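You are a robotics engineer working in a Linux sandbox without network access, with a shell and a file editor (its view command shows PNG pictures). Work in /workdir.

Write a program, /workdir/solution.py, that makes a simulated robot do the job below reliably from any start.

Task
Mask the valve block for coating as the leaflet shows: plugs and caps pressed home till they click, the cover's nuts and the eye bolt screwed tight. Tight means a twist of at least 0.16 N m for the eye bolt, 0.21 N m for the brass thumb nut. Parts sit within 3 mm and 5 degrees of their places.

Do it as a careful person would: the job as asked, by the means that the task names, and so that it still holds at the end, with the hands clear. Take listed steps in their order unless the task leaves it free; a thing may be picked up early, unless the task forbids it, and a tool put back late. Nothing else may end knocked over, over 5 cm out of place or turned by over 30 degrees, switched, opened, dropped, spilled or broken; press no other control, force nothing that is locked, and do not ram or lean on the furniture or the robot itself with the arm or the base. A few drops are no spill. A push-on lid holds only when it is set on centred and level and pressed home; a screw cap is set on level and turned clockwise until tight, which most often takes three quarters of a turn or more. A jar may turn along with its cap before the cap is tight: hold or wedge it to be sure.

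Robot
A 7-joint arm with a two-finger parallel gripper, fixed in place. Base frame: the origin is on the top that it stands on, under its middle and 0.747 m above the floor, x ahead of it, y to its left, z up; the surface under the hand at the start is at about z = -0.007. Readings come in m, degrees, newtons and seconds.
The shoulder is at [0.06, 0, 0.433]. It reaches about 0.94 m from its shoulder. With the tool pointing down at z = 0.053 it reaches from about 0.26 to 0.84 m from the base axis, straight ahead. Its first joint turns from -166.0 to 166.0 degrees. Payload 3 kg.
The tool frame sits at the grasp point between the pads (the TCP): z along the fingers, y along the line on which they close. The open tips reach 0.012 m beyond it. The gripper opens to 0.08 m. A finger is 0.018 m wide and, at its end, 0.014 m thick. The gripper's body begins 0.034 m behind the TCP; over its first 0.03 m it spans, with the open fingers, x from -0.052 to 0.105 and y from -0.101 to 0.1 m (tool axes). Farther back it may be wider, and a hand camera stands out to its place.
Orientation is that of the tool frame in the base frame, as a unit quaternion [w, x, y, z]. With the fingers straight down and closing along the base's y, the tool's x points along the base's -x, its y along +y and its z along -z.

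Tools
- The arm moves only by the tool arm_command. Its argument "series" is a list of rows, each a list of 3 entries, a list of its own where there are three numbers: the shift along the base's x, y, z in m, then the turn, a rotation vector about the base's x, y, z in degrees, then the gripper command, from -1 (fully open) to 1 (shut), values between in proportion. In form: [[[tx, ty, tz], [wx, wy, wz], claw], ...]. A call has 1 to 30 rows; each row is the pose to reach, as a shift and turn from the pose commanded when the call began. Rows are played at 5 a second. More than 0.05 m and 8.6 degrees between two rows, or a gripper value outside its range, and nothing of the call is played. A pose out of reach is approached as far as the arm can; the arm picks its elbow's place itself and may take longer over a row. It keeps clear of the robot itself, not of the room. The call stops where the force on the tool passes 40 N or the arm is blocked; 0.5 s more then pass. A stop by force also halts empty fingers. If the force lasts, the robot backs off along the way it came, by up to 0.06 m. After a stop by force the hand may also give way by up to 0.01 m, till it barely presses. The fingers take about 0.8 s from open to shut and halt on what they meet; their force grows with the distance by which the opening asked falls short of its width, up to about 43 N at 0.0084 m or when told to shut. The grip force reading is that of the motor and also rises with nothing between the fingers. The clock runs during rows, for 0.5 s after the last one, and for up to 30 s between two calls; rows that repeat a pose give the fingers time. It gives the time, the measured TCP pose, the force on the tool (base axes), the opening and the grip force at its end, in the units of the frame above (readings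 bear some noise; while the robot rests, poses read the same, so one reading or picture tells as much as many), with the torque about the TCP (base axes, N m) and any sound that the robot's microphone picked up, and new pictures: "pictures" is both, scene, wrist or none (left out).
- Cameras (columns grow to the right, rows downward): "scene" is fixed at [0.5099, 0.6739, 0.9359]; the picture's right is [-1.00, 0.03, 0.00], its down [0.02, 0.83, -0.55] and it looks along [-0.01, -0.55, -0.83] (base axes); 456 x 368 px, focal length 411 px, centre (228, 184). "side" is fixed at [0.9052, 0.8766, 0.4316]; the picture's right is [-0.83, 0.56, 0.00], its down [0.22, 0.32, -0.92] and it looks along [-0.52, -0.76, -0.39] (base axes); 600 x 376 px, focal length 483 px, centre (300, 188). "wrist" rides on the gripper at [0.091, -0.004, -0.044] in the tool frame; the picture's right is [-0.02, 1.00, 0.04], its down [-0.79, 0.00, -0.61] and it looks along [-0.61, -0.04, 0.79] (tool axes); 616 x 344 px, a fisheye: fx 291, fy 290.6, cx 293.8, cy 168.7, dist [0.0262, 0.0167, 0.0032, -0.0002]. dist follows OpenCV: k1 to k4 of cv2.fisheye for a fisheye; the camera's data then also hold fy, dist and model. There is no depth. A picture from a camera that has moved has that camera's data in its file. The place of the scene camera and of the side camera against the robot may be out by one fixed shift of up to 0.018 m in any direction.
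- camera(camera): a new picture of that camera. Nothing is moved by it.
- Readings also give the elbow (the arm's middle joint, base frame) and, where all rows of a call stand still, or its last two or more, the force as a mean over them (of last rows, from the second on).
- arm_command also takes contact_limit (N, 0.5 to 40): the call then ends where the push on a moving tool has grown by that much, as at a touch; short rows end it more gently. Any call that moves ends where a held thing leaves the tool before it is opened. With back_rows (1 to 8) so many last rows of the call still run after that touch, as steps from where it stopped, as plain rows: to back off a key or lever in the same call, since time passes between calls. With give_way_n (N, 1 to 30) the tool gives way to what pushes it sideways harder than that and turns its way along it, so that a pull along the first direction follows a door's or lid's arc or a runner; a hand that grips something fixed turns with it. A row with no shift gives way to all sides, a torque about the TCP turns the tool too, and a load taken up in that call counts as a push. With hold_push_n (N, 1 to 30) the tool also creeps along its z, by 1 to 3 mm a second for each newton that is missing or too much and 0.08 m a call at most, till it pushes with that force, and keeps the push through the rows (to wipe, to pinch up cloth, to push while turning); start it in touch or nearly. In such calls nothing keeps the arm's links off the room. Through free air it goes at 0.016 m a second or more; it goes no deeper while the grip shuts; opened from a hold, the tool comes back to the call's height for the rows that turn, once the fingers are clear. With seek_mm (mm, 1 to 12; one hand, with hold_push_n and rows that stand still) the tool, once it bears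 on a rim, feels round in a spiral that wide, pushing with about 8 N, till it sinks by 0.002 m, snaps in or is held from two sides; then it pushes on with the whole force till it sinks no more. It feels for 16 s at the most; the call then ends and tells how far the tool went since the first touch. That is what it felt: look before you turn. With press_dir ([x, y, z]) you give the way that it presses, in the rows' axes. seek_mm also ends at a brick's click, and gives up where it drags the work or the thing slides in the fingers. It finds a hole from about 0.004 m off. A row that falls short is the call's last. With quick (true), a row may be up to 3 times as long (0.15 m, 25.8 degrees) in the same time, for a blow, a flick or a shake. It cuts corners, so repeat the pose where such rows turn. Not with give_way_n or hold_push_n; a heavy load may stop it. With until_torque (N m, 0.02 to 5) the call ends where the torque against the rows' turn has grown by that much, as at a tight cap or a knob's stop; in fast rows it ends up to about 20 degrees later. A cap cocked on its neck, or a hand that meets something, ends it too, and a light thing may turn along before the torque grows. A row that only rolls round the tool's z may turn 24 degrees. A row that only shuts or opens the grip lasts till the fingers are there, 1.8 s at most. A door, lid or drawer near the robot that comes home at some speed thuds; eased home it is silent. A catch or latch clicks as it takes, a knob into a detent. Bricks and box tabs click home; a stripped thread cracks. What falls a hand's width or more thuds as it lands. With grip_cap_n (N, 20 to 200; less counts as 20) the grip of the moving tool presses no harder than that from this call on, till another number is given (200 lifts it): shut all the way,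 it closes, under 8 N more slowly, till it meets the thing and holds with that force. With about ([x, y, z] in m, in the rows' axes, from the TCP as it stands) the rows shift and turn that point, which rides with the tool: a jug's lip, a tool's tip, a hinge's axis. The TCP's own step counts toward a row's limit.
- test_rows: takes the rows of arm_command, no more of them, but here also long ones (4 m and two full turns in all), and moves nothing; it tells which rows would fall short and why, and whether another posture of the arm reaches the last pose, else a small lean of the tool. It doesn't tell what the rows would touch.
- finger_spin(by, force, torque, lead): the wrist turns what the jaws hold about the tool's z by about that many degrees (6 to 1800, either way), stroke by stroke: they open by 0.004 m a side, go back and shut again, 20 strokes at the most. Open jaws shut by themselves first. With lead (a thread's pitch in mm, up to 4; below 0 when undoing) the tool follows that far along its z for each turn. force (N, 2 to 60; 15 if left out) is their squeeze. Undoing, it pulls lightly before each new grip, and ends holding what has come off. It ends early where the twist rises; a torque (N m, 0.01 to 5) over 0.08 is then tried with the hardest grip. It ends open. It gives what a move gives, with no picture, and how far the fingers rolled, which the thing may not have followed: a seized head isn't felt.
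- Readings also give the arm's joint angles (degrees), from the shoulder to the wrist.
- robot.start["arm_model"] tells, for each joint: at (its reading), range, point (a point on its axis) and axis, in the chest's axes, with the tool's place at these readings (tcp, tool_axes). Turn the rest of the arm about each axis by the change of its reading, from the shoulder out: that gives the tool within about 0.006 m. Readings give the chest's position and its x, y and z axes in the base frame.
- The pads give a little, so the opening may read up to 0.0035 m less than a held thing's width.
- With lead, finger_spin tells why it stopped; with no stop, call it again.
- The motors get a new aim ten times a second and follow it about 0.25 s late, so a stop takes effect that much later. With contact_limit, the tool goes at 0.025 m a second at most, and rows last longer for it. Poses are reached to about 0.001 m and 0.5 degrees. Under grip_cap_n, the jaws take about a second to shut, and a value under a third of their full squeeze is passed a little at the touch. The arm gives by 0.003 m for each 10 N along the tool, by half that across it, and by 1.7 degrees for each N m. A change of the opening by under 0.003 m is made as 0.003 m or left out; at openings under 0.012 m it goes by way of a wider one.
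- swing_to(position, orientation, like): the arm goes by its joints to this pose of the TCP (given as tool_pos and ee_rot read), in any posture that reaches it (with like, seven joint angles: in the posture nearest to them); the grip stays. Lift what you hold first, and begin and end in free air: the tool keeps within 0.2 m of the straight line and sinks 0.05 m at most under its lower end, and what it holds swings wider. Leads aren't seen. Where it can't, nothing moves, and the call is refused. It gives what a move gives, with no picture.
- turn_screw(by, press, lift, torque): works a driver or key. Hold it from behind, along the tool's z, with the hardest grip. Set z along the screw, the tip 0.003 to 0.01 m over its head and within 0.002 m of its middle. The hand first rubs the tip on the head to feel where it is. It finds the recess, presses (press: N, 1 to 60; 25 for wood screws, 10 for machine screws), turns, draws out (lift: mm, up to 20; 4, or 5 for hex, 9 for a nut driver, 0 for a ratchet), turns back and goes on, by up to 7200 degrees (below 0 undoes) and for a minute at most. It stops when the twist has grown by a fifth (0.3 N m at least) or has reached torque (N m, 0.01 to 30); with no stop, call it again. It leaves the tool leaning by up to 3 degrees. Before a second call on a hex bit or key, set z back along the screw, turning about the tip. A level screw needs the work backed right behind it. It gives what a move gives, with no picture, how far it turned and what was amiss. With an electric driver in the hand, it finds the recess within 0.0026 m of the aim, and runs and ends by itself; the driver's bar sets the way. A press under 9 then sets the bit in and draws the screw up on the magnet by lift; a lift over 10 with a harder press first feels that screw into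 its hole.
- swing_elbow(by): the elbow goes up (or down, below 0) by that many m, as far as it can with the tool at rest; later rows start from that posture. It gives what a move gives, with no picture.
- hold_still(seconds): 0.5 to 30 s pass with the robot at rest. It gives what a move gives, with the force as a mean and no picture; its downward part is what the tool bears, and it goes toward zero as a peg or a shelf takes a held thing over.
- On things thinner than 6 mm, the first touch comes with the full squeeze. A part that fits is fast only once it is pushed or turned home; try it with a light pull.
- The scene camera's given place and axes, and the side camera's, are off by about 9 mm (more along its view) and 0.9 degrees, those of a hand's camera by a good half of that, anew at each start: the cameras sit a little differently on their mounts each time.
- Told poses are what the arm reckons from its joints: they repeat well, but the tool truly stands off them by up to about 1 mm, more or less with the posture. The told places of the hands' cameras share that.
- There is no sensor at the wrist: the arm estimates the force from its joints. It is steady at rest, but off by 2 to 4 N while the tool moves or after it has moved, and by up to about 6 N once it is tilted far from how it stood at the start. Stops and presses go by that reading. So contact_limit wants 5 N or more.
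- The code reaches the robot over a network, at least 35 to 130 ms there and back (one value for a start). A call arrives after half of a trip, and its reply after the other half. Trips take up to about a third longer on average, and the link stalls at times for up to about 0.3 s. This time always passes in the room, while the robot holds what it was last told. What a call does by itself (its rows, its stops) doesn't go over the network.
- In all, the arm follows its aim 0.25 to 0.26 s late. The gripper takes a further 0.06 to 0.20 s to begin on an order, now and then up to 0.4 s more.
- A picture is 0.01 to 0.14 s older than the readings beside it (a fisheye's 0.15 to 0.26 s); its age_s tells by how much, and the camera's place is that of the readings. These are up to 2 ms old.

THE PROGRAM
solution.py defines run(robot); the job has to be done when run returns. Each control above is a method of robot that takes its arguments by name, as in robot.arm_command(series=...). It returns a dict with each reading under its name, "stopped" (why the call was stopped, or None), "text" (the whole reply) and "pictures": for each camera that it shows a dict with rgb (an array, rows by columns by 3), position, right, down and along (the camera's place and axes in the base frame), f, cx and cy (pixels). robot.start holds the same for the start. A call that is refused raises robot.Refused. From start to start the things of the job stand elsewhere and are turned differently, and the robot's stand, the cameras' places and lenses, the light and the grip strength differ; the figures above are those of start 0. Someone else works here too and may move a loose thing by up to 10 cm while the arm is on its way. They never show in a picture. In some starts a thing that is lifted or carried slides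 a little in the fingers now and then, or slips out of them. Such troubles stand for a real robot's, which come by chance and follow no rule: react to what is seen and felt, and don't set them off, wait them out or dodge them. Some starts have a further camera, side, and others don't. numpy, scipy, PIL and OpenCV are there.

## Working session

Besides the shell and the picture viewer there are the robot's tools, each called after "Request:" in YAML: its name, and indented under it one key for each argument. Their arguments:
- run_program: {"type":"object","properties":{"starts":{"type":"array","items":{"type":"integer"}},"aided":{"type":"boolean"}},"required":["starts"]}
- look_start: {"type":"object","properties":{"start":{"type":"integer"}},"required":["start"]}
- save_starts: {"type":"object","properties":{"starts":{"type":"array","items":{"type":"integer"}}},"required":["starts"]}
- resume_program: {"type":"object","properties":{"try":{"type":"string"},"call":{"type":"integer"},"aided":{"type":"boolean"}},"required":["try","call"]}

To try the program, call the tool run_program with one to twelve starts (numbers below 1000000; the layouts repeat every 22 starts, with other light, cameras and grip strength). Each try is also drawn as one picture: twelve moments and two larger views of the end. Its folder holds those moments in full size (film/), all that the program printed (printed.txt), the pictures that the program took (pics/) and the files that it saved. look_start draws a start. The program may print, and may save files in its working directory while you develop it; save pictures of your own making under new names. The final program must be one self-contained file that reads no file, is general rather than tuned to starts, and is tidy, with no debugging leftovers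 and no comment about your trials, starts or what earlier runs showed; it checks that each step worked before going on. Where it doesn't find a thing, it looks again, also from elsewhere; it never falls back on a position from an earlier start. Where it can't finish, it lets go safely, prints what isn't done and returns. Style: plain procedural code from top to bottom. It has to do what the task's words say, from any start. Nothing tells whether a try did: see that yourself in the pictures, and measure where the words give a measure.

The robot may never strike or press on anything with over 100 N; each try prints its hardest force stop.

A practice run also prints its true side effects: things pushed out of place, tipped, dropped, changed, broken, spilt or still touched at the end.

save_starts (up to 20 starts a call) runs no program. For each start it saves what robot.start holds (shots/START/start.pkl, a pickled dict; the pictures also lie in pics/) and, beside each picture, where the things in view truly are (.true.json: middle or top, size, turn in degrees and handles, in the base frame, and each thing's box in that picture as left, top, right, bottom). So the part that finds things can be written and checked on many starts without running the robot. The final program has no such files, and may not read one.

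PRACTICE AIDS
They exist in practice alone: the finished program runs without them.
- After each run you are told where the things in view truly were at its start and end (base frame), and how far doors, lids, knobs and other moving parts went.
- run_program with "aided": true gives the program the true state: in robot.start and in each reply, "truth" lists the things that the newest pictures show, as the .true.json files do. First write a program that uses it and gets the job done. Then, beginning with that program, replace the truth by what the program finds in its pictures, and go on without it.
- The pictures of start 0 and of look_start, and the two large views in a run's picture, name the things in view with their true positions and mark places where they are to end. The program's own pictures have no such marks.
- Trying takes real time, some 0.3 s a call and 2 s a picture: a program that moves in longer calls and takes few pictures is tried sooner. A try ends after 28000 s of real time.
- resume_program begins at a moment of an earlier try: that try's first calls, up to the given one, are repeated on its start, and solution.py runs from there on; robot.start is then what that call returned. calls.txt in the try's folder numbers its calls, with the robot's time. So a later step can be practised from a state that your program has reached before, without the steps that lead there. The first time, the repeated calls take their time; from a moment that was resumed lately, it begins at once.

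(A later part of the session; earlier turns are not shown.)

Request:
run_program:
  starts: [282,283,284,285,286,287,288,289,290,291,292,293]

```text
start 282: the program ran to its end; ended at 1959 s after 1206 calls; force stops 0; side effects: none; picture: runs/087_start282/film.png
truly, at the start (base frame, m): flange cover middle [0.053, 0.48, 0.0], turned 88.0 degrees; red masking plug middle [0.614, 0.356, 0.006], turned -160.0 degrees; red masking plug middle [0.645, 0.146, 0.006], turned -133.0 degrees; blue masking plug middle [0.791, 0.093, 0.003], turned -90.0 degrees; blue masking plug middle [0.586, 0.099, 0.003], turned -71.0 degrees; blue masking plug middle [0.798, 0.144, 0.003], turned 62.0 degrees; green masking plug middle [0.846, 0.256, 0.001], turned 56.0 degrees; green masking plug middle [0.661, 0.062, 0.001], turned -143.0 degrees; yellow stud cap middle [0.146, 0.423, 0.002], turned 35.0 degrees; yellow stud cap middle [0.698, 0.139, 0.002], turned 146.0 degrees; yellow stud cap middle [0.313, 0.013, 0.002], turned -55.0 degrees; yellow stud cap middle [0.459, 0.08, 0.002], turned 47.0 degrees; brass thumb nut middle [0.687, 0.321, 0.002], turned -126.0 degrees; brass thumb nut middle [0.35, 0.076, 0.002], turned -44.0 degrees; eye bolt middle [0.519, 0.148, 0.001], turned 43.0 degrees
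truly, at the end (base frame, m): flange cover middle [0.301, 0.228, 0.042], turned 33.0 degrees; red masking plug middle [0.472, 0.339, 0.037], turned -36.0 degrees; red masking plug middle [0.418, 0.304, 0.037], turned -117.0 degrees; blue masking plug middle [0.465, 0.29, 0.037], turned 7.0 degrees; blue masking plug middle [0.391, 0.286, 0.037], turned 162.0 degrees; blue masking plug middle [0.397, 0.335, 0.037], turned 29.0 degrees; green masking plug middle [0.438, 0.272, 0.037], turned 31.0 degrees; green masking plug middle [0.445, 0.321, 0.037], turned 58.0 degrees; yellow stud cap middle [0.493, 0.305, 0.044], turned 17.0 degrees; yellow stud cap middle [0.45, 0.372, 0.044], turned -149.0 degrees; yellow stud cap middle [0.413, 0.253, 0.044], turned -39.0 degrees; yellow stud cap middle [0.37, 0.32, 0.044], turned -17.0 degrees; brass thumb nut middle [0.283, 0.257, 0.057], turned -64.0 degrees; brass thumb nut middle [0.319, 0.2, 0.057], turned 43.0 degrees; eye bolt middle [0.354, 0.267, 0.045], turned -32.0 degrees; valve block middle [0.38, 0.279, 0.027], turned 33.0 degrees
Trying again, since a swing ended short: the held thing left the tool; the commanded pose is now the measured one.
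Trying again, since the green is not seen to stand in its place.
Trying again, since the hand could not rise: stopped in row 4: the held thing left the tool; the commanded pose is now the measured one.

start 283: the program ran to its end; ended at 1907 s after 1158 calls; force stops 2, the hardest at 62 N; side effects: none; picture: runs/087_start283/film.png
truly, at the start (base frame, m): flange cover middle [0.102, 0.51, 0.006], turned -71.0 degrees; red masking plug middle [0.389, -0.131, 0.013], turned -92.0 degrees; red masking plug middle [0.607, -0.074, 0.013], turned 113.0 degrees; blue masking plug middle [0.633, -0.273, 0.009], turned 17.0 degrees; blue masking plug middle [0.336, -0.159, 0.009], turned -17.0 degrees; blue masking plug middle [0.562, -0.26, 0.009], turned -144.0 degrees; green masking plug middle [0.697, -0.201, 0.007], turned 39.0 degrees; green masking plug middle [0.452, -0.128, 0.007], turned 60.0 degrees; yellow stud cap middle [0.243, -0.007, 0.007], turned 74.0 degrees; yellow stud cap middle [0.283, 0.221, 0.007], turned 72.0 degrees; yellow stud cap middle [0.39, 0.306, 0.007], turned 174.0 degrees; yellow stud cap middle [0.656, -0.322, 0.007], turned -89.0 degrees; brass thumb nut middle [0.523, -0.387, 0.009], turned -15.0 degrees; brass thumb nut middle [0.434, -0.265, 0.009], turned 72.0 degrees; eye bolt middle [0.392, -0.24, 0.007], turned 121.0 degrees; valve block middle [0.417, 0.086, 0.036], turned -32.0 degrees
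truly, at the end (base frame, m): flange cover middle [0.328, 0.141, 0.053], turned 148.0 degrees; red masking plug middle [0.52, 0.022, 0.046], turned -17.0 degrees; red masking plug middle [0.459, 0.06, 0.046], turned -84.0 degrees; blue masking plug middle [0.468, 0.006, 0.046], turned -133.0 degrees; blue masking plug middle [0.481, 0.095, 0.046], turned -36.0 degrees; blue masking plug middle [0.429, 0.078, 0.046], turned 80.0 degrees; green masking plug middle [0.437, 0.024, 0.046], turned -28.0 degrees; green masking plug middle [0.49, 0.041, 0.046], turned -5.0 degrees; yellow stud cap middle [0.453, 0.116, 0.056], turned 161.0 degrees; yellow stud cap middle [0.406, 0.041, 0.055], turned 172.0 degrees; yellow stud cap middle [0.543, 0.06, 0.055], turned -42.0 degrees; yellow stud cap middle [0.497, -0.015, 0.056], turned -89.0 degrees; brass thumb nut middle [0.348, 0.173, 0.069], turned -126.0 degrees; brass thumb nut middle [0.308, 0.109, 0.069], turned 124.0 degrees; eye bolt middle [0.392, 0.106, 0.056], turned 175.0 degrees; valve block middle [0.417, 0.086, 0.036], turned -32.0 degrees
Trying again, since a swing ended short: the held thing left the tool; the commanded pose is now the measured one.
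Trying again, since a swing ended short: the held thing left the tool; the commanded pose is now the measured one.
Trying again, since a swing ended short: the held thing left the tool; the commanded pose is now the measured one.
While freeing the hand: there is no place to look from.

start 284: the program ran to its end; ended at 1852 s after 1149 calls; force stops 2, the hardest at 40 N; side effects: none; picture: runs/087_start284/film.png
truly, at the start (base frame, m): flange cover middle [0.486, 0.608, 0.001], turned -77.0 degrees; red masking plug middle [0.226, 0.235, 0.007], turned 74.0 degrees; red masking plug middle [0.286, 0.244, 0.007], turned 37.0 degrees; blue masking plug middle [0.56, 0.467, 0.004], turned 32.0 degrees; blue masking plug middle [0.313, 0.485, 0.004], turned 52.0 degrees; blue masking plug middle [0.015, 0.438, 0.004], turned -128.0 degrees; green masking plug middle [0.373, 0.521, 0.002], turned -159.0 degrees; green masking plug middle [0.463, 0.497, 0.002], turned -14.0 degrees; yellow stud cap middle [0.237, 0.539, 0.002], turned -53.0 degrees; yellow stud cap middle [0.703, 0.508, 0.002], turned 175.0 degrees; yellow stud cap middle [0.544, 0.562, 0.002], turned -122.0 degrees; yellow stud cap middle [0.194, 0.167, 0.002], turned 82.0 degrees; brass thumb nut middle [0.057, 0.404, 0.003], turned -14.0 degrees; brass thumb nut middle [0.05, 0.271, 0.003], turned -178.0 degrees; eye bolt middle [0.293, 0.414, 0.002], turned -168.0 degrees; plug holder middle [0.179, 0.38, 0.039], turned -123.0 degrees
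truly, at the end (base frame, m): flange cover middle [0.553, 0.279, 0.043], turned 162.0 degrees; red masking plug middle [0.362, 0.341, 0.037], turned 39.0 degrees; red masking plug middle [0.422, 0.321, 0.037], turned 44.0 degrees; blue masking plug middle [0.411, 0.286, 0.037], turned 62.0 degrees; blue masking plug middle [0.452, 0.311, 0.037], turned 58.0 degrees; blue masking plug middle [0.404, 0.366, 0.037], turned 46.0 degrees; green masking plug middle [0.434, 0.356, 0.037], turned 2.0 degrees; green masking plug middle [0.392, 0.331, 0.037], turned 53.0 degrees; yellow stud cap middle [0.35, 0.303, 0.045], turned -90.0 degrees; yellow stud cap middle [0.464, 0.348, 0.045], turned -94.0 degrees; yellow stud cap middle [0.44, 0.274, 0.045], turned -105.0 degrees; yellow stud cap middle [0.374, 0.378, 0.045], turned -161.0 degrees; brass thumb nut middle [0.563, 0.311, 0.057], turned -117.0 degrees; brass thumb nut middle [0.543, 0.247, 0.057], turned 20.0 degrees; eye bolt middle [0.49, 0.295, 0.045], turned 15.0 degrees; valve block middle [0.465, 0.307, 0.028], turned 162.0 degrees

start 285: the program ran to its end; ended at 2264 s after 1353 calls; force stops 1, the hardest at 40 N; side effects: none; picture: runs/087_start285/film.png
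truly, at the start (base frame, m): flange cover middle [0.068, 0.454, 0.001], turned -73.0 degrees; red masking plug middle [0.844, 0.163, 0.007], turned 4.0 degrees; red masking plug middle [0.779, 0.274, 0.007], turned 124.0 degrees; blue masking plug middle [0.564, 0.066, 0.003], turned -31.0 degrees; blue masking plug middle [0.826, 0.011, 0.003], turned -25.0 degrees; blue masking plug middle [0.733, -0.036, 0.003], turned -154.0 degrees; green masking plug middle [0.584, 0.02, 0.002], turned 166.0 degrees; green masking plug middle [0.698, 0.082, 0.002], turned 130.0 degrees; yellow stud cap middle [0.251, 0.284, 0.002], turned -140.0 degrees; yellow stud cap middle [0.853, 0.234, 0.002], turned -131.0 degrees; yellow stud cap middle [0.275, 0.126, 0.002], turned -7.0 degrees; yellow stud cap middle [0.476, -0.024, 0.002], turned -17.0 degrees; brass thumb nut middle [0.448, 0.025, 0.003], turned 70.0 degrees; brass thumb nut middle [0.367, 0.084, 0.003], turned 153.0 degrees; eye bolt middle [0.889, 0.073, 0.002], turned 43.0 degrees; leaflet middle [0.368, 0.435, 0.124], turned -3.0 degrees
truly, at the end (base frame, m): flange cover middle [0.355, 0.189, 0.043], turned 6.0 degrees; red masking plug middle [0.557, 0.211, 0.037], turned 25.0 degrees; red masking plug middle [0.494, 0.205, 0.037], turned -5.0 degrees; blue masking plug middle [0.462, 0.201, 0.037], turned -74.0 degrees; blue masking plug middle [0.49, 0.242, 0.037], turned -17.0 degrees; blue masking plug middle [0.529, 0.171, 0.037], turned -95.0 degrees; green masking plug middle [0.498, 0.167, 0.037], turned 14.0 degrees; green masking plug middle [0.525, 0.208, 0.037], turned 18.0 degrees; yellow stud cap middle [0.561, 0.172, 0.044], turned 174.0 degrees; yellow stud cap middle [0.553, 0.251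, 0.044], turned 126.0 degrees; yellow stud cap middle [0.466, 0.162, 0.044], turned -70.0 degrees; yellow stud cap middle [0.458, 0.24, 0.044], turned -4.0 degrees; brass thumb nut middle [0.359, 0.156, 0.057], turned 17.0 degrees; brass thumb nut middle [0.352, 0.223, 0.057], turned 109.0 degrees; eye bolt middle [0.421, 0.2, 0.045], turned 168.0 degrees; valve block middle [0.449, 0.2, 0.028], turned 6.0 degrees
Trying again, since a move ended short: stopped in row 7: the force on the tool changed by as much as was asked; the commanded pose now lies on the row's line, as far along as the tool got.
Trying again, since the cap does not go onto its stud.
Trying again, since no cap is to be made out where one was seen.

start 286: the program ran to its end; ended at 1868 s after 1131 calls; force stops 0; side effects: none; picture: runs/087_start286/film.png
truly, at the start (base frame, m): flange cover middle [0.372, 0.278, -0.001], turned -148.0 degrees; red masking plug middle [0.263, 0.058, 0.006], turned -105.0 degrees; red masking plug middle [0.301, 0.184, 0.006], turned -90.0 degrees; blue masking plug middle [0.396, -0.001, 0.002], turned -71.0 degrees; blue masking plug middle [0.535, -0.034, 0.002], turned 147.0 degrees; blue masking plug middle [0.257, -0.032, 0.002], turned 137.0 degrees; green masking plug middle [0.401, -0.2, 0.001], turned -160.0 degrees; green masking plug middle [0.237, -0.189, 0.0], turned -33.0 degrees; yellow stud cap middle [0.352, -0.276, 0.001], turned -134.0 degrees; yellow stud cap middle [0.814, 0.333, 0.001], turned 55.0 degrees; yellow stud cap middle [0.497, 0.243, 0.001], turned 54.0 degrees; yellow stud cap middle [0.478, 0.362, 0.001], turned 35.0 degrees; brass thumb nut middle [0.381, 0.076, 0.002], turned 30.0 degrees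; brass thumb nut middle [0.197, -0.25, 0.002], turned 51.0 degrees; eye bolt middle [0.473, -0.091, 0.001], turned 8.0 degrees; valve block middle [0.551, 0.147, 0.027], turned -120.0 degrees
truly, at the end (base frame, m): flange cover middle [0.597, 0.232, 0.043], turned -120.0 degrees; red masking plug middle [0.495, 0.05, 0.037], turned -8.0 degrees; red masking plug middle [0.527, 0.107, 0.037], turned -3.0 degrees; blue masking plug middle [0.543, 0.135, 0.037], turned 4.0 degrees; blue masking plug middle [0.477, 0.097, 0.037], turned -115.0 degrees; blue masking plug middle [0.56, 0.088, 0.037], turned -93.0 degrees; green masking plug middle [0.511, 0.078, 0.037], turned -109.0 degrees; green masking plug middle [0.493, 0.126, 0.037], turned -21.0 degrees; yellow stud cap middle [0.53, 0.03, 0.044], turned 177.0 degrees; yellow stud cap middle [0.508, 0.155, 0.044], turned 114.0 degrees; yellow stud cap middle [0.459, 0.07, 0.044], turned 129.0 degrees; yellow stud cap middle [0.578, 0.115, 0.046], turned 115.0 degrees; brass thumb nut middle [0.627, 0.214, 0.057], turned 120.0 degrees; brass thumb nut middle [0.567, 0.248, 0.058], turned -149.0 degrees; eye bolt middle [0.567, 0.17, 0.045], turned -163.0 degrees; valve block middle [0.55, 0.147, 0.027], turned -120.0 degrees
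Trying again, since the cap does not go onto its stud.
Trying again, since the cap does not go onto its stud.

start 287: the program ran to its end; ended at 1917 s after 1130 calls; force stops 1, the hardest at 40 N; side effects: none; picture: runs/087_start287/film.png
truly, at the start (base frame, m): flange cover middle [0.098, 0.496, 0.006], turned 69.0 degrees; red masking plug middle [0.751, 0.274, 0.012], turned -57.0 degrees; red masking plug middle [0.482, 0.153, 0.012], turned 90.0 degrees; blue masking plug middle [0.787, 0.069, 0.008], turned 148.0 degrees; blue masking plug middle [0.604, 0.096, 0.009], turned 27.0 degrees; blue masking plug middle [0.547, 0.061, 0.008], turned -37.0 degrees; green masking plug middle [0.749, 0.067, 0.007], turned -20.0 degrees; green masking plug middle [0.528, 0.13, 0.007], turned -70.0 degrees; yellow stud cap middle [0.32, 0.029, 0.007], turned -126.0 degrees; yellow stud cap middle [0.724, 0.107, 0.007], turned 46.0 degrees; yellow stud cap middle [0.471, 0.058, 0.007], turned 127.0 degrees; yellow stud cap middle [0.065, 0.264, 0.007], turned -101.0 degrees; brass thumb nut middle [0.296, 0.185, 0.008], turned 160.0 degrees; brass thumb nut middle [-0.007, 0.277, 0.008], turned -9.0 degrees; eye bolt middle [0.693, 0.321, 0.007], turned -177.0 degrees; valve block middle [0.329, 0.31, 0.035], turned 5.0 degrees
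truly, at the end (base frame, m): flange cover middle [0.227, 0.3, 0.052], turned 5.0 degrees; red masking plug middle [0.378, 0.314, 0.045], turned 36.0 degrees; red masking plug middle [0.447, 0.321, 0.045], turned -2.0 degrees; blue masking plug middle [0.416, 0.277, 0.045], turned 3.0 degrees; blue masking plug middle [0.374, 0.355, 0.045], turned 18.0 degrees; blue masking plug middle [0.343, 0.311, 0.045], turned -66.0 degrees; green masking plug middle [0.413, 0.318, 0.045], turned -11.0 degrees; green masking plug middle [0.382, 0.274, 0.045], turned 10.0 degrees; yellow stud cap middle [0.339, 0.354, 0.054], turned -22.0 degrees; yellow stud cap middle [0.451, 0.278, 0.054], turned 155.0 degrees; yellow stud cap middle [0.347, 0.268, 0.054], turned -117.0 degrees; yellow stud cap middle [0.443, 0.364, 0.054], turned 44.0 degrees; brass thumb nut middle [0.23, 0.263, 0.067], turned -96.0 degrees; brass thumb nut middle [0.223, 0.337, 0.067], turned 122.0 degrees; eye bolt middle [0.298, 0.311, 0.054], turned 61.0 degrees; valve block middle [0.329, 0.31, 0.035], turned 5.0 degrees

start 288: the program ran to its end; ended at 675 s after 434 calls; force stops 0; side effects: none; picture: runs/087_start288/film.png
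truly, at the start (base frame, m): flange cover middle [0.287, -0.007, -0.002], turned -30.0 degrees; red masking plug middle [0.498, -0.478, 0.004], turned 132.0 degrees; red masking plug middle [0.53, -0.553, 0.004], turned 13.0 degrees; blue masking plug middle [0.641, -0.575, 0.0], turned 6.0 degrees; blue masking plug middle [0.695, -0.403, 0.0], turned 25.0 degrees; blue masking plug middle [0.619, -0.388, 0.0], turned 139.0 degrees; green masking plug middle [0.4, -0.329, -0.001], turned -42.0 degrees; green masking plug middle [0.542, -0.618, -0.001], turned 135.0 degrees; yellow stud cap middle [0.266, -0.196, -0.001], turned -102.0 degrees; yellow stud cap middle [0.289, -0.341, -0.001], turned 68.0 degrees; yellow stud cap middle [0.138, -0.178, -0.001], turned 80.0 degrees; yellow stud cap middle [0.595, -0.573, -0.001], turned -80.0 degrees; brass thumb nut middle [0.296, -0.232, 0.0], turned 151.0 degrees; brass thumb nut middle [0.657, -0.508, 0.0], turned -144.0 degrees; eye bolt middle [0.317, -0.42, -0.001], turned -30.0 degrees; valve block middle [0.448, -0.197, 0.026], turned -37.0 degrees
truly, at the end (base frame, m): flange cover middle [0.287, -0.007, -0.002], turned -30.0 degrees; red masking plug middle [0.538, -0.265, 0.035], turned -6.0 degrees; red masking plug middle [0.485, -0.225, 0.035], turned -100.0 degrees; blue masking plug middle [0.317, -0.723, 0.0], turned -105.0 degrees; blue masking plug middle [0.459, -0.205, 0.035], turned -161.0 degrees; blue masking plug middle [0.488, -0.276, 0.035], turned -168.0 degrees; green masking plug middle [0.4, -0.329, -0.001], turned -42.0 degrees; green masking plug middle [0.542, -0.618, -0.001], turned 135.0 degrees; yellow stud cap middle [0.266, -0.196, -0.001], turned -102.0 degrees;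 yellow stud cap middle [0.289, -0.341, -0.001], turned 68.0 degrees; yellow stud cap middle [0.138, -0.178, -0.001], turned 80.0 degrees; yellow stud cap middle [0.595, -0.573, -0.001], turned -80.0 degrees; brass thumb nut middle [0.296, -0.232, 0.0], turned 151.0 degrees; brass thumb nut middle [0.657, -0.508, 0.0], turned -144.0 degrees; eye bolt middle [0.317, -0.42, -0.001], turned -30.0 degrees; plug holder middle [0.568, -0.427, 0.037], turned -50.0 degrees
Trying again, since the blue is not between the fingers.
Stopped, since no blue is to be found that can be fitted. Not fitted: blue, green, green, cap, cap, cap, cap, cover, nut, nut, eye bolt.

start 289: the program ran to its end; ended at 2117 s after 1313 calls; force stops 6, the hardest at 52 N; side effects: none; picture: runs/087_start289/film.png
truly, at the start (base frame, m): flange cover middle [0.413, 0.329, -0.001], turned 84.0 degrees; red masking plug middle [0.46, -0.387, 0.006], turned 141.0 degrees; red masking plug middle [0.271, -0.367, 0.006], turned -123.0 degrees; blue masking plug middle [0.139, -0.274, 0.002], turned 171.0 degrees; blue masking plug middle [0.221, -0.43, 0.002], turned -111.0 degrees; blue masking plug middle [0.407, -0.335, 0.002], turned -15.0 degrees; green masking plug middle [0.408, -0.536, 0.0], turned 161.0 degrees; green masking plug middle [0.27, -0.105, 0.0], turned 143.0 degrees; yellow stud cap middle [0.329, 0.104, 0.0], turned -122.0 degrees; yellow stud cap middle [0.224, 0.115, 0.0], turned -152.0 degrees; yellow stud cap middle [0.478, -0.44, 0.0], turned -135.0 degrees; yellow stud cap middle [0.161, -0.08, 0.0], turned 29.0 degrees; brass thumb nut middle [0.226, -0.254, 0.001], turned -119.0 degrees; brass thumb nut middle [0.174, -0.119, 0.001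], turned -131.0 degrees; eye bolt middle [0.25, -0.53, 0.0], turned -72.0 degrees; leaflet middle [0.586, -0.07, 0.135], turned -83.0 degrees
truly, at the end (base frame, m): flange cover middle [0.352, 0.014, 0.046], turned -86.0 degrees; red masking plug middle [0.366, -0.21, 0.039], turned -42.0 degrees; red masking plug middle [0.361, -0.14, 0.039], turned -93.0 degrees; blue masking plug middle [0.359, -0.104, 0.039], turned -145.0 degrees; blue masking plug middle [0.403, -0.137, 0.039], turned -91.0 degrees; blue masking plug middle [0.322, -0.177, 0.039], turned 111.0 degrees; green masking plug middle [0.364, -0.175, 0.039], turned 172.0 degrees; green masking plug middle [0.32, -0.142, 0.039], turned -174.0 degrees; yellow stud cap middle [0.316, -0.107, 0.047], turned -48.0 degrees; yellow stud cap middle [0.322, -0.213, 0.047], turned 175.0 degrees; yellow stud cap middle [0.409, -0.207, 0.047], turned -179.0 degrees; yellow stud cap middle [0.403, -0.102, 0.047], turned 106.0 degrees; brass thumb nut middle [0.389, 0.016, 0.061], turned 29.0 degrees; brass thumb nut middle [0.314, 0.011, 0.061], turned 142.0 degrees; eye bolt middle [0.36, -0.059, 0.048], turned -13.0 degrees; valve block middle [0.358, -0.09, 0.029], turned -86.0 degrees
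Trying again, since a move ended short: stopped in row 7: the force on the tool changed by as much as was asked; the commanded pose now lies on the row's line, as far along as the tool got.
Trying again, since the cap does not go onto its stud.
Trying again, since the hand could not rise: stopped in row 4: the held thing left the tool; the commanded pose is now the measured one.
Trying again, since a swing ended short: the held thing left the tool; the commanded pose is now the measured one.
Trying again, since the nut no longer lies as it did.
Trying again, since the nut no longer lies as it did.

start 290: the program ran to its end; ended at 2090 s after 1314 calls; force stops 5, the hardest at 68 N; side effects: none; picture: runs/087_start290/film.png
truly, at the start (base frame, m): flange cover middle [0.151, 0.466, 0.002], turned -60.0 degrees; red masking plug middle [0.652, -0.117, 0.008], turned -24.0 degrees; red masking plug middle [0.494, -0.146, 0.008], turned 116.0 degrees; blue masking plug middle [0.36, -0.079, 0.005], turned -43.0 degrees; blue masking plug middle [0.703, 0.034, 0.005], turned 93.0 degrees; blue masking plug middle [0.578, -0.072, 0.005], turned -93.0 degrees; green masking plug middle [0.596, 0.122, 0.003], turned 16.0 degrees; green masking plug middle [0.23, 0.144, 0.003], turned -128.0 degrees; yellow stud cap middle [0.232, 0.068, 0.003], turned 152.0 degrees; yellow stud cap middle [0.715, -0.127, 0.003], turned 2.0 degrees; yellow stud cap middle [0.291, 0.051, 0.003], turned -61.0 degrees; yellow stud cap middle [0.155, 0.222, 0.003], turned 37.0 degrees; brass thumb nut middle [0.071, 0.324, 0.004], turned 79.0 degrees; brass thumb nut middle [0.594, -0.13, 0.004], turned -92.0 degrees; eye bolt middle [0.385, -0.003,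 0.003], turned -163.0 degrees; plug holder middle [0.53, 0.04, 0.006], turned 136.0 degrees
truly, at the end (base frame, m): flange cover middle [0.268, 0.303, 0.045], turned -50.0 degrees; red masking plug middle [0.4, 0.147, 0.039], turned -1.0 degrees; red masking plug middle [0.358, 0.196, 0.039], turned 22.0 degrees; blue masking plug middle [0.35, 0.147, 0.039], turned 27.0 degrees; blue masking plug middle [0.387, 0.22, 0.039], turned 6.0 degrees; blue masking plug middle [0.338, 0.221, 0.039], turned 89.0 degrees; green masking plug middle [0.379, 0.171, 0.039], turned 29.0 degrees; green masking plug middle [0.33, 0.171, 0.039], turned -54.0 degrees; yellow stud cap middle [0.368, 0.246, 0.046], turned 110.0 degrees; yellow stud cap middle [0.37, 0.121, 0.046], turned -137.0 degrees; yellow stud cap middle [0.307, 0.195, 0.046], turned -82.0 degrees; yellow stud cap middle [0.43, 0.172, 0.046], turned -128.0 degrees; brass thumb nut middle [0.294, 0.325, 0.059], turned 110.0 degrees; brass thumb nut middle [0.242, 0.281, 0.059], turned -33.0 degrees; eye bolt middle [0.314, 0.255, 0.047], turned -127.0 degrees; valve block middle [0.329, 0.231, 0.029], turned -50.0 degrees
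Trying again, since the cap is not between the fingers.
Trying again, since the cap is not between the fingers.
Trying again, since a swing ended short: the held thing left the tool; the commanded pose is now the measured one.
Trying again, since the hand could not rise: stopped in row 4: the held thing left the tool; the commanded pose is now the measured one.

start 291: the program ran to its end; ended at 1884 s after 1141 calls; force stops 2, the hardest at 40 N; side effects: none; picture: runs/087_start291/film.png
truly, at the start (base frame, m): flange cover middle [0.13, 0.399, 0.001], turned -35.0 degrees; red masking plug middle [0.41, -0.144, 0.007], turned 58.0 degrees; red masking plug middle [0.333, -0.098, 0.007], turned 123.0 degrees; blue masking plug middle [0.371, -0.222, 0.003], turned 153.0 degrees; blue masking plug middle [0.648, -0.11, 0.003], turned 111.0 degrees; blue masking plug middle [0.56, -0.089, 0.003], turned -23.0 degrees; green masking plug middle [0.7, -0.266, 0.002], turned -148.0 degrees; green masking plug middle [0.261, -0.016, 0.002], turned -132.0 degrees; yellow stud cap middle [0.369, -0.078, 0.002], turned 110.0 degrees; yellow stud cap middle [0.27, 0.053, 0.002], turned 135.0 degrees; yellow stud cap middle [0.255, 0.114, 0.002], turned 27.0 degrees; yellow stud cap middle [0.483, -0.201, 0.002], turned -66.0 degrees; brass thumb nut middle [0.353, 0.299, 0.003], turned 42.0 degrees; brass thumb nut middle [0.359, -0.348, 0.003], turned -94.0 degrees; eye bolt middle [0.678, -0.326, 0.002], turned 173.0 degrees; leaflet middle [0.582, 0.202, 0.12], turned -49.0 degrees
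truly, at the end (base frame, m): flange cover middle [0.345, 0.098, 0.043], turned -40.0 degrees; red masking plug middle [0.451, 0.009, 0.037], turned -14.0 degrees; red masking plug middle [0.5, -0.033, 0.037], turned -11.0 degrees; blue masking plug middle [0.476, 0.037, 0.037], turned -44.0 degrees; blue masking plug middle [0.452, -0.041, 0.037], turned -44.0 degrees; blue masking plug middle [0.427, 0.029, 0.037], turned 91.0 degrees; green masking plug middle [0.476, -0.012, 0.037], turned -29.0 degrees; green masking plug middle [0.427, -0.02, 0.037], turned -28.0 degrees; yellow stud cap middle [0.452, 0.059, 0.045], turned 121.0 degrees; yellow stud cap middle [0.401, -0.001, 0.045], turned 166.0 degrees; yellow stud cap middle [0.526, -0.002, 0.045], turned -101.0 degrees; yellow stud cap middle [0.475, -0.063, 0.045], turned 172.0 degrees; brass thumb nut middle [0.322, 0.072, 0.058], turned 106.0 degrees; brass thumb nut middle [0.366, 0.124, 0.058], turned 108.0 degrees; eye bolt middle [0.397, 0.059, 0.045], turned 14.0 degrees; valve block middle [0.417, 0.038, 0.028], turned -40.0 degrees

start 292: the program ran to its end; ended at 2365 s after 1480 calls; force stops 0; side effects: none; picture: runs/087_start292/film.png
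truly, at the start (base frame, m): flange cover middle [0.25, 0.398, 0.004], turned 4.0 degrees; red masking plug middle [0.63, -0.409, 0.01], turned -100.0 degrees; red masking plug middle [0.841, -0.267, 0.01], turned -37.0 degrees; blue masking plug middle [0.455, -0.256, 0.007], turned 173.0 degrees; blue masking plug middle [0.684, -0.296, 0.007], turned 132.0 degrees; blue masking plug middle [0.591, -0.336, 0.007], turned -123.0 degrees; green masking plug middle [0.751, -0.122, 0.005], turned -30.0 degrees; green masking plug middle [0.599, -0.248, 0.005], turned 107.0 degrees; yellow stud cap middle [0.714, -0.394, 0.005], turned 57.0 degrees; yellow stud cap middle [0.413, -0.133, 0.005], turned 8.0 degrees; yellow stud cap middle [0.407, -0.079, 0.005], turned 83.0 degrees; yellow stud cap middle [0.47, -0.179, 0.005], turned -90.0 degrees; brass thumb nut middle [0.347, -0.042, 0.006], turned -80.0 degrees; brass thumb nut middle [0.868, -0.181, 0.006], turned -81.0 degrees; eye bolt middle [0.755, -0.354, 0.005], turned -93.0 degrees; leaflet middle [0.651, 0.212, 0.122], turned -45.0 degrees
truly, at the end (base frame, m): flange cover middle [0.427, 0.066, 0.046], turned -41.0 degrees; red masking plug middle [0.532, -0.025, 0.04], turned -27.0 degrees; red masking plug middle [0.581, -0.067, 0.04], turned 31.0 degrees; blue masking plug middle [0.508, -0.004, 0.04], turned -45.0 degrees; blue masking plug middle [0.557, 0.004, 0.04], turned -23.0 degrees; blue masking plug middle [0.532, -0.074, 0.04], turned -67.0 degrees; green masking plug middle [0.557, -0.046, 0.04], turned -21.0 degrees; green masking plug middle [0.508, -0.053, 0.04], turned -37.0 degrees; yellow stud cap middle [0.483, -0.034, 0.049], turned 179.0 degrees; yellow stud cap middle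 [0.607, -0.037, 0.048], turned -31.0 degrees; yellow stud cap middle [0.534, 0.026, 0.048], turned 6.0 degrees; yellow stud cap middle [0.555, -0.097, 0.048], turned -95.0 degrees; brass thumb nut middle [0.405, 0.04, 0.061], turned -141.0 degrees; brass thumb nut middle [0.449, 0.091, 0.061], turned 62.0 degrees; eye bolt middle [0.479, 0.026, 0.049], turned 137.0 degrees; valve block middle [0.498, 0.004, 0.031], turned -41.0 degrees
Trying again, since a swing ended short: the held thing left the tool; the commanded pose is now the measured one.
Trying again, since the cap does not go onto its stud.
Trying again, since the cap does not go onto its stud.
Trying again, since the cap does not go onto its stud.
Trying again, since a move ended short: stopped in row 8: the force on the tool changed by as much as was asked; the commanded pose now lies on the row's line, as far along as the tool got.
Trying again, since a move ended short: stopped in row 9: the force on the tool changed by as much as was asked; the commanded pose now lies on the row's line, as far along as the tool got.
Trying again, since a move ended short: stopped in row 9: the force on the tool changed by as much as was asked; the commanded pose now lies on the row's line, as far along as the tool got.

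start 293: the program ran to its end; ended at 1947 s after 1157 calls; force stops 2, the hardest at 40 N; side effects: none; picture: runs/087_start293/film.png
truly, at the start (base frame, m): flange cover middle [0.141, 0.353, 0.003], turned -157.0 degrees; red masking plug middle [0.696, 0.142, 0.009], turned -110.0 degrees; red masking plug middle [0.809, 0.261, 0.009], turned -145.0 degrees; blue masking plug middle [0.556, 0.342, 0.006], turned 120.0 degrees; blue masking plug middle [0.756, 0.315, 0.006], turned -108.0 degrees; blue masking plug middle [0.579, 0.22, 0.006], turned -76.0 degrees; green masking plug middle [0.749, 0.373, 0.004], turned 82.0 degrees; green masking plug middle [0.468, 0.242, 0.004], turned -17.0 degrees; yellow stud cap middle [0.311, 0.231, 0.005], turned -89.0 degrees; yellow stud cap middle [0.358, 0.098, 0.005], turned -91.0 degrees; yellow stud cap middle [0.655, 0.437, 0.005], turned 45.0 degrees; yellow stud cap middle [0.383, 0.248, 0.005], turned -59.0 degrees; brass thumb nut middle [0.433, 0.176, 0.006], turned 82.0 degrees; brass thumb nut middle [0.19, 0.179, 0.006], turned -71.0 degrees; eye bolt middle [0.618, 0.156, 0.005], turned -178.0 degrees; plug holder middle [0.674, 0.274, 0.008], turned -25.0 degrees
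truly, at the end (base frame, m): flange cover middle [0.284, 0.402, 0.045], turned 165.0 degrees; red masking plug middle [0.418, 0.366, 0.04], turned 57.0 degrees; red masking plug middle [0.48, 0.35, 0.04], turned -49.0 degrees; blue masking plug middle [0.439, 0.322, 0.04], turned -152.0 degrees; blue masking plug middle [0.428, 0.402, 0.04], turned -27.0 degrees; blue masking plug middle [0.387, 0.374, 0.04], turned 110.0 degrees; green masking plug middle [0.449, 0.358, 0.04], turned -32.0 degrees; green masking plug middle [0.408, 0.33, 0.04], turned -56.0 degrees; yellow stud cap middle [0.377, 0.336, 0.047], turned -79.0 degrees; yellow stud cap middle [0.49, 0.388, 0.047], turned -107.0 degrees; yellow stud cap middle [0.469, 0.312, 0.047], turned -169.0 degrees; yellow stud cap middle [0.397, 0.412, 0.047], turned -47.0 degrees; brass thumb nut middle [0.293, 0.434, 0.06], turned -23.0 degrees; brass thumb nut middle [0.275, 0.369, 0.06], turned -172.0 degrees; eye bolt middle [0.348, 0.388, 0.048], turned 156.0 degrees; valve block middle [0.375, 0.378, 0.03], turned -15.0 degrees
Trying again, since a swing ended short: the held thing left the tool; the commanded pose is now the measured one.
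Trying again, since a swing ended short: the held thing left the tool; the commanded pose is now the measured one.
```

```bash
cd /workdir && cmp solution.py good/final_g.py && echo same && python3 -m py_compile solution.py && echo compiles && grep -nE "open\(|np\.load|pickle|imread|imwrite|truth|\.save\(" solution.py | head; wc -l solution.py; ls; ls -d */ | head -30
```

```text
same
compiles
2377 solution.py
E.py
F.sh
G.sh
L.sh
P.sh
Q.sh
S.sh
ST.py
V.py
W.py
__pycache__
blocks.pkl
build.sh
dev0.py
dev_tail.py
devlib.py
e80.py
e81.py
e82.py
e83.py
e84.py
e85.py
e86.py
e_.py
ed.py
good
lint.py
m1.py
m10.py
m11.py
m12.py
m13.py
m14.py
m15.py
m16.py
m17.py
m18.py
m19.py
m2.py
m3.py
m4.py
m5.py
m6.py
m7.py
m8.py
m9.py
pics
replay.py
runs
sheet.py
shots
solution.py
src
start0
surveys.pkl
t1.py
t10.py
t11.py
t12.py
t13.py
t14.py
t15.py
t16.py
t17.py
t18.py
t19.py
t2.py
t20.py
t21.py
t22.py
t23.py
t24.py
t25.py
t26.py
t27.py
t28.py
t29.py
t3.py
t30.py
t31.py
t32.py
t33.py
t34.py
t35.py
t36.py
t37.py
t38.py
t39.py
t4.py
t40.py
t41.py
t42.py
t43.py
t44.py
t45.py
t46.py
t47.py
t48.py
t5.py
t50.py
t51.py
t52.py
t53.py
t54.py
t55.py
t56.py
t57.py
t58.py
t6.py
t60.py
t61.py
t62.py
t63.py
t64.py
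t65.py
t66.py
t67.py
t68.py
t69.py
t7.py
t70.py
t8.py
t9.py
truthlib.py
v
__pycache__/
good/
pics/
runs/
shots/
src/
start0/
v/
```

```bash
cd /workdir && ls runs | tail -15; d=$(ls -d runs/*087* 2>/dev/null); echo $d; for x in $d; do ls $x | head -20; done | head -60
```

```text
084_start272
085_start272
086_start272
087_start282
087_start283
087_start284
087_start285
087_start286
087_start287
087_start288
087_start289
087_start290
087_start291
087_start292
087_start293
runs/087_start282 runs/087_start283 runs/087_start284 runs/087_start285 runs/087_start286 runs/087_start287 runs/087_start288 runs/087_start289 runs/087_start290 runs/087_start291 runs/087_start292 runs/087_start293
calls.txt
film
film.png
pics
printed.txt
solution.py
calls.txt
film
film.png
pics
printed.txt
solution.py
calls.txt
film
film.png
pics
printed.txt
solution.py
calls.txt
film
film.png
pics
printed.txt
solution.py
calls.txt
film
film.png
pics
printed.txt
solution.py
calls.txt
film
film.png
pics
printed.txt
solution.py
calls.txt
film
film.png
pics
printed.txt
solution.py
calls.txt
film
film.png
pics
printed.txt
solution.py
calls.txt
film
film.png
pics
printed.txt
solution.py
calls.txt
film
film.png
pics
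printed.txt
solution.py
```

```bash
cd /workdir; for s in 282 283 284 285 286 287 288 289 290 291 292 293; do echo "=== $s"; cmp runs/087_start$s/solution.py solution.py; cat runs/087_start$s/printed.txt; done; ls runs/087_start286/film; echo; grep -n -i -E "click|pop|thud|crack" runs/087_start286/calls.txt | cut -c1-220 | head -50
```

```text
=== 282
Trying again, since a swing ended short: the held thing left the tool; the commanded pose is now the measured one.
Trying again, since the green is not seen to stand in its place.
Trying again, since the hand could not rise: stopped in row 4: the held thing left the tool; the commanded pose is now the measured one.
=== 283
Trying again, since a swing ended short: the held thing left the tool; the commanded pose is now the measured one.
Trying again, since a swing ended short: the held thing left the tool; the commanded pose is now the measured one.
Trying again, since a swing ended short: the held thing left the tool; the commanded pose is now the measured one.
While freeing the hand: there is no place to look from.
=== 284
=== 285
Trying again, since a move ended short: stopped in row 7: the force on the tool changed by as much as was asked; the commanded pose now lies on the row's line, as far along as the tool got.
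Trying again, since the cap does not go onto its stud.
Trying again, since no cap is to be made out where one was seen.
=== 286
Trying again, since the cap does not go onto its stud.
Trying again, since the cap does not go onto its stud.
=== 287
=== 288
Trying again, since the blue is not between the fingers.
Stopped, since no blue is to be found that can be fitted. Not fitted: blue, green, green, cap, cap, cap, cap, cover, nut, nut, eye bolt.
=== 289
Trying again, since a move ended short: stopped in row 7: the force on the tool changed by as much as was asked; the commanded pose now lies on the row's line, as far along as the tool got.
Trying again, since the cap does not go onto its stud.
Trying again, since the hand could not rise: stopped in row 4: the held thing left the tool; the commanded pose is now the measured one.
Trying again, since a swing ended short: the held thing left the tool; the commanded pose is now the measured one.
Trying again, since the nut no longer lies as it did.
Trying again, since the nut no longer lies as it did.
=== 290
Trying again, since the cap is not between the fingers.
Trying again, since the cap is not between the fingers.
Trying again, since a swing ended short: the held thing left the tool; the commanded pose is now the measured one.
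Trying again, since the hand could not rise: stopped in row 4: the held thing left the tool; the commanded pose is now the measured one.
=== 291
=== 292
Trying again, since a swing ended short: the held thing left the tool; the commanded pose is now the measured one.
Trying again, since the cap does not go onto its stud.
Trying again, since the cap does not go onto its stud.
Trying again, since the cap does not go onto its stud.
Trying again, since a move ended short: stopped in row 8: the force on the tool changed by as much as was asked; the commanded pose now lies on the row's line, as far along as the tool got.
Trying again, since a move ended short: stopped in row 9: the force on the tool changed by as much as was asked; the commanded pose now lies on the row's line, as far along as the tool got.
Trying again, since a move ended short: stopped in row 9: the force on the tool changed by as much as was asked; the commanded pose now lies on the row's line, as far along as the tool got.
=== 293
Trying again, since a swing ended short: the held thing left the tool; the commanded pose is now the measured one.
Trying again, since a swing ended short: the held thing left the tool; the commanded pose is now the measured one.
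00_0s.png
01_57s.png
02_107s.png
03_187s.png
04_293s.png
05_453s.png
06_655s.png
07_809s.png
08_997s.png
09_1292s.png
10_1592s.png
11_1868s.png
```

View /workdir/runs/087_start286/film.png

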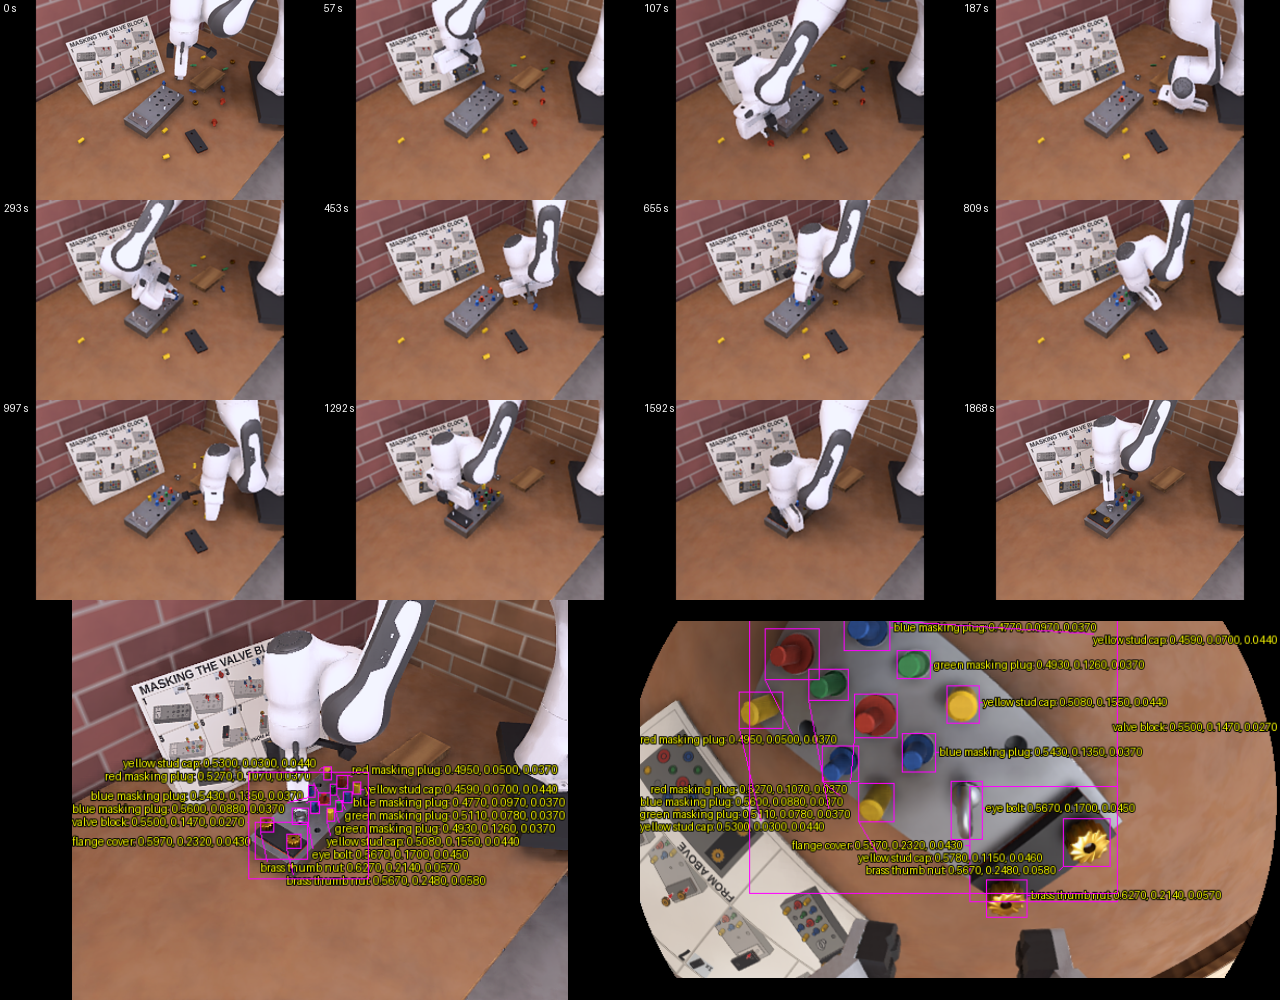

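```bash
cd /workdir && grep -n -i -E "click|snap|heard|\"pop" solution.py; head -5 runs/087_start286/calls.txt | cut -c1-250; wc -l runs/087_start286/calls.txt
```

```text
530:    job.clicked = job.clicked or any(word in str(reply.get('heard')) for word in ('snap', 'click'))
1278:                 held=None, in_hand=None, clicked=False, nudged=False, deadline=4200, chance=np.random.default_rng(0))
2088:    job.clicked = False
2114:    """Presses on a plug or cap with the shut fingers, harder each time, till it clicks."""
2129:        if job.clicked:
2134:    if not job.clicked:
2135:        raise Trouble(f'the {part.kind} does not click home')
2303:    part.T, job.clicked = home_pose(job, part), False
1 1.9 s swing_to
2 3.0 s hold_still
3 3.0 s camera
4 6.7 s swing_to
5 9.6 s swing_to
1130 runs/087_start286/calls.txt
```

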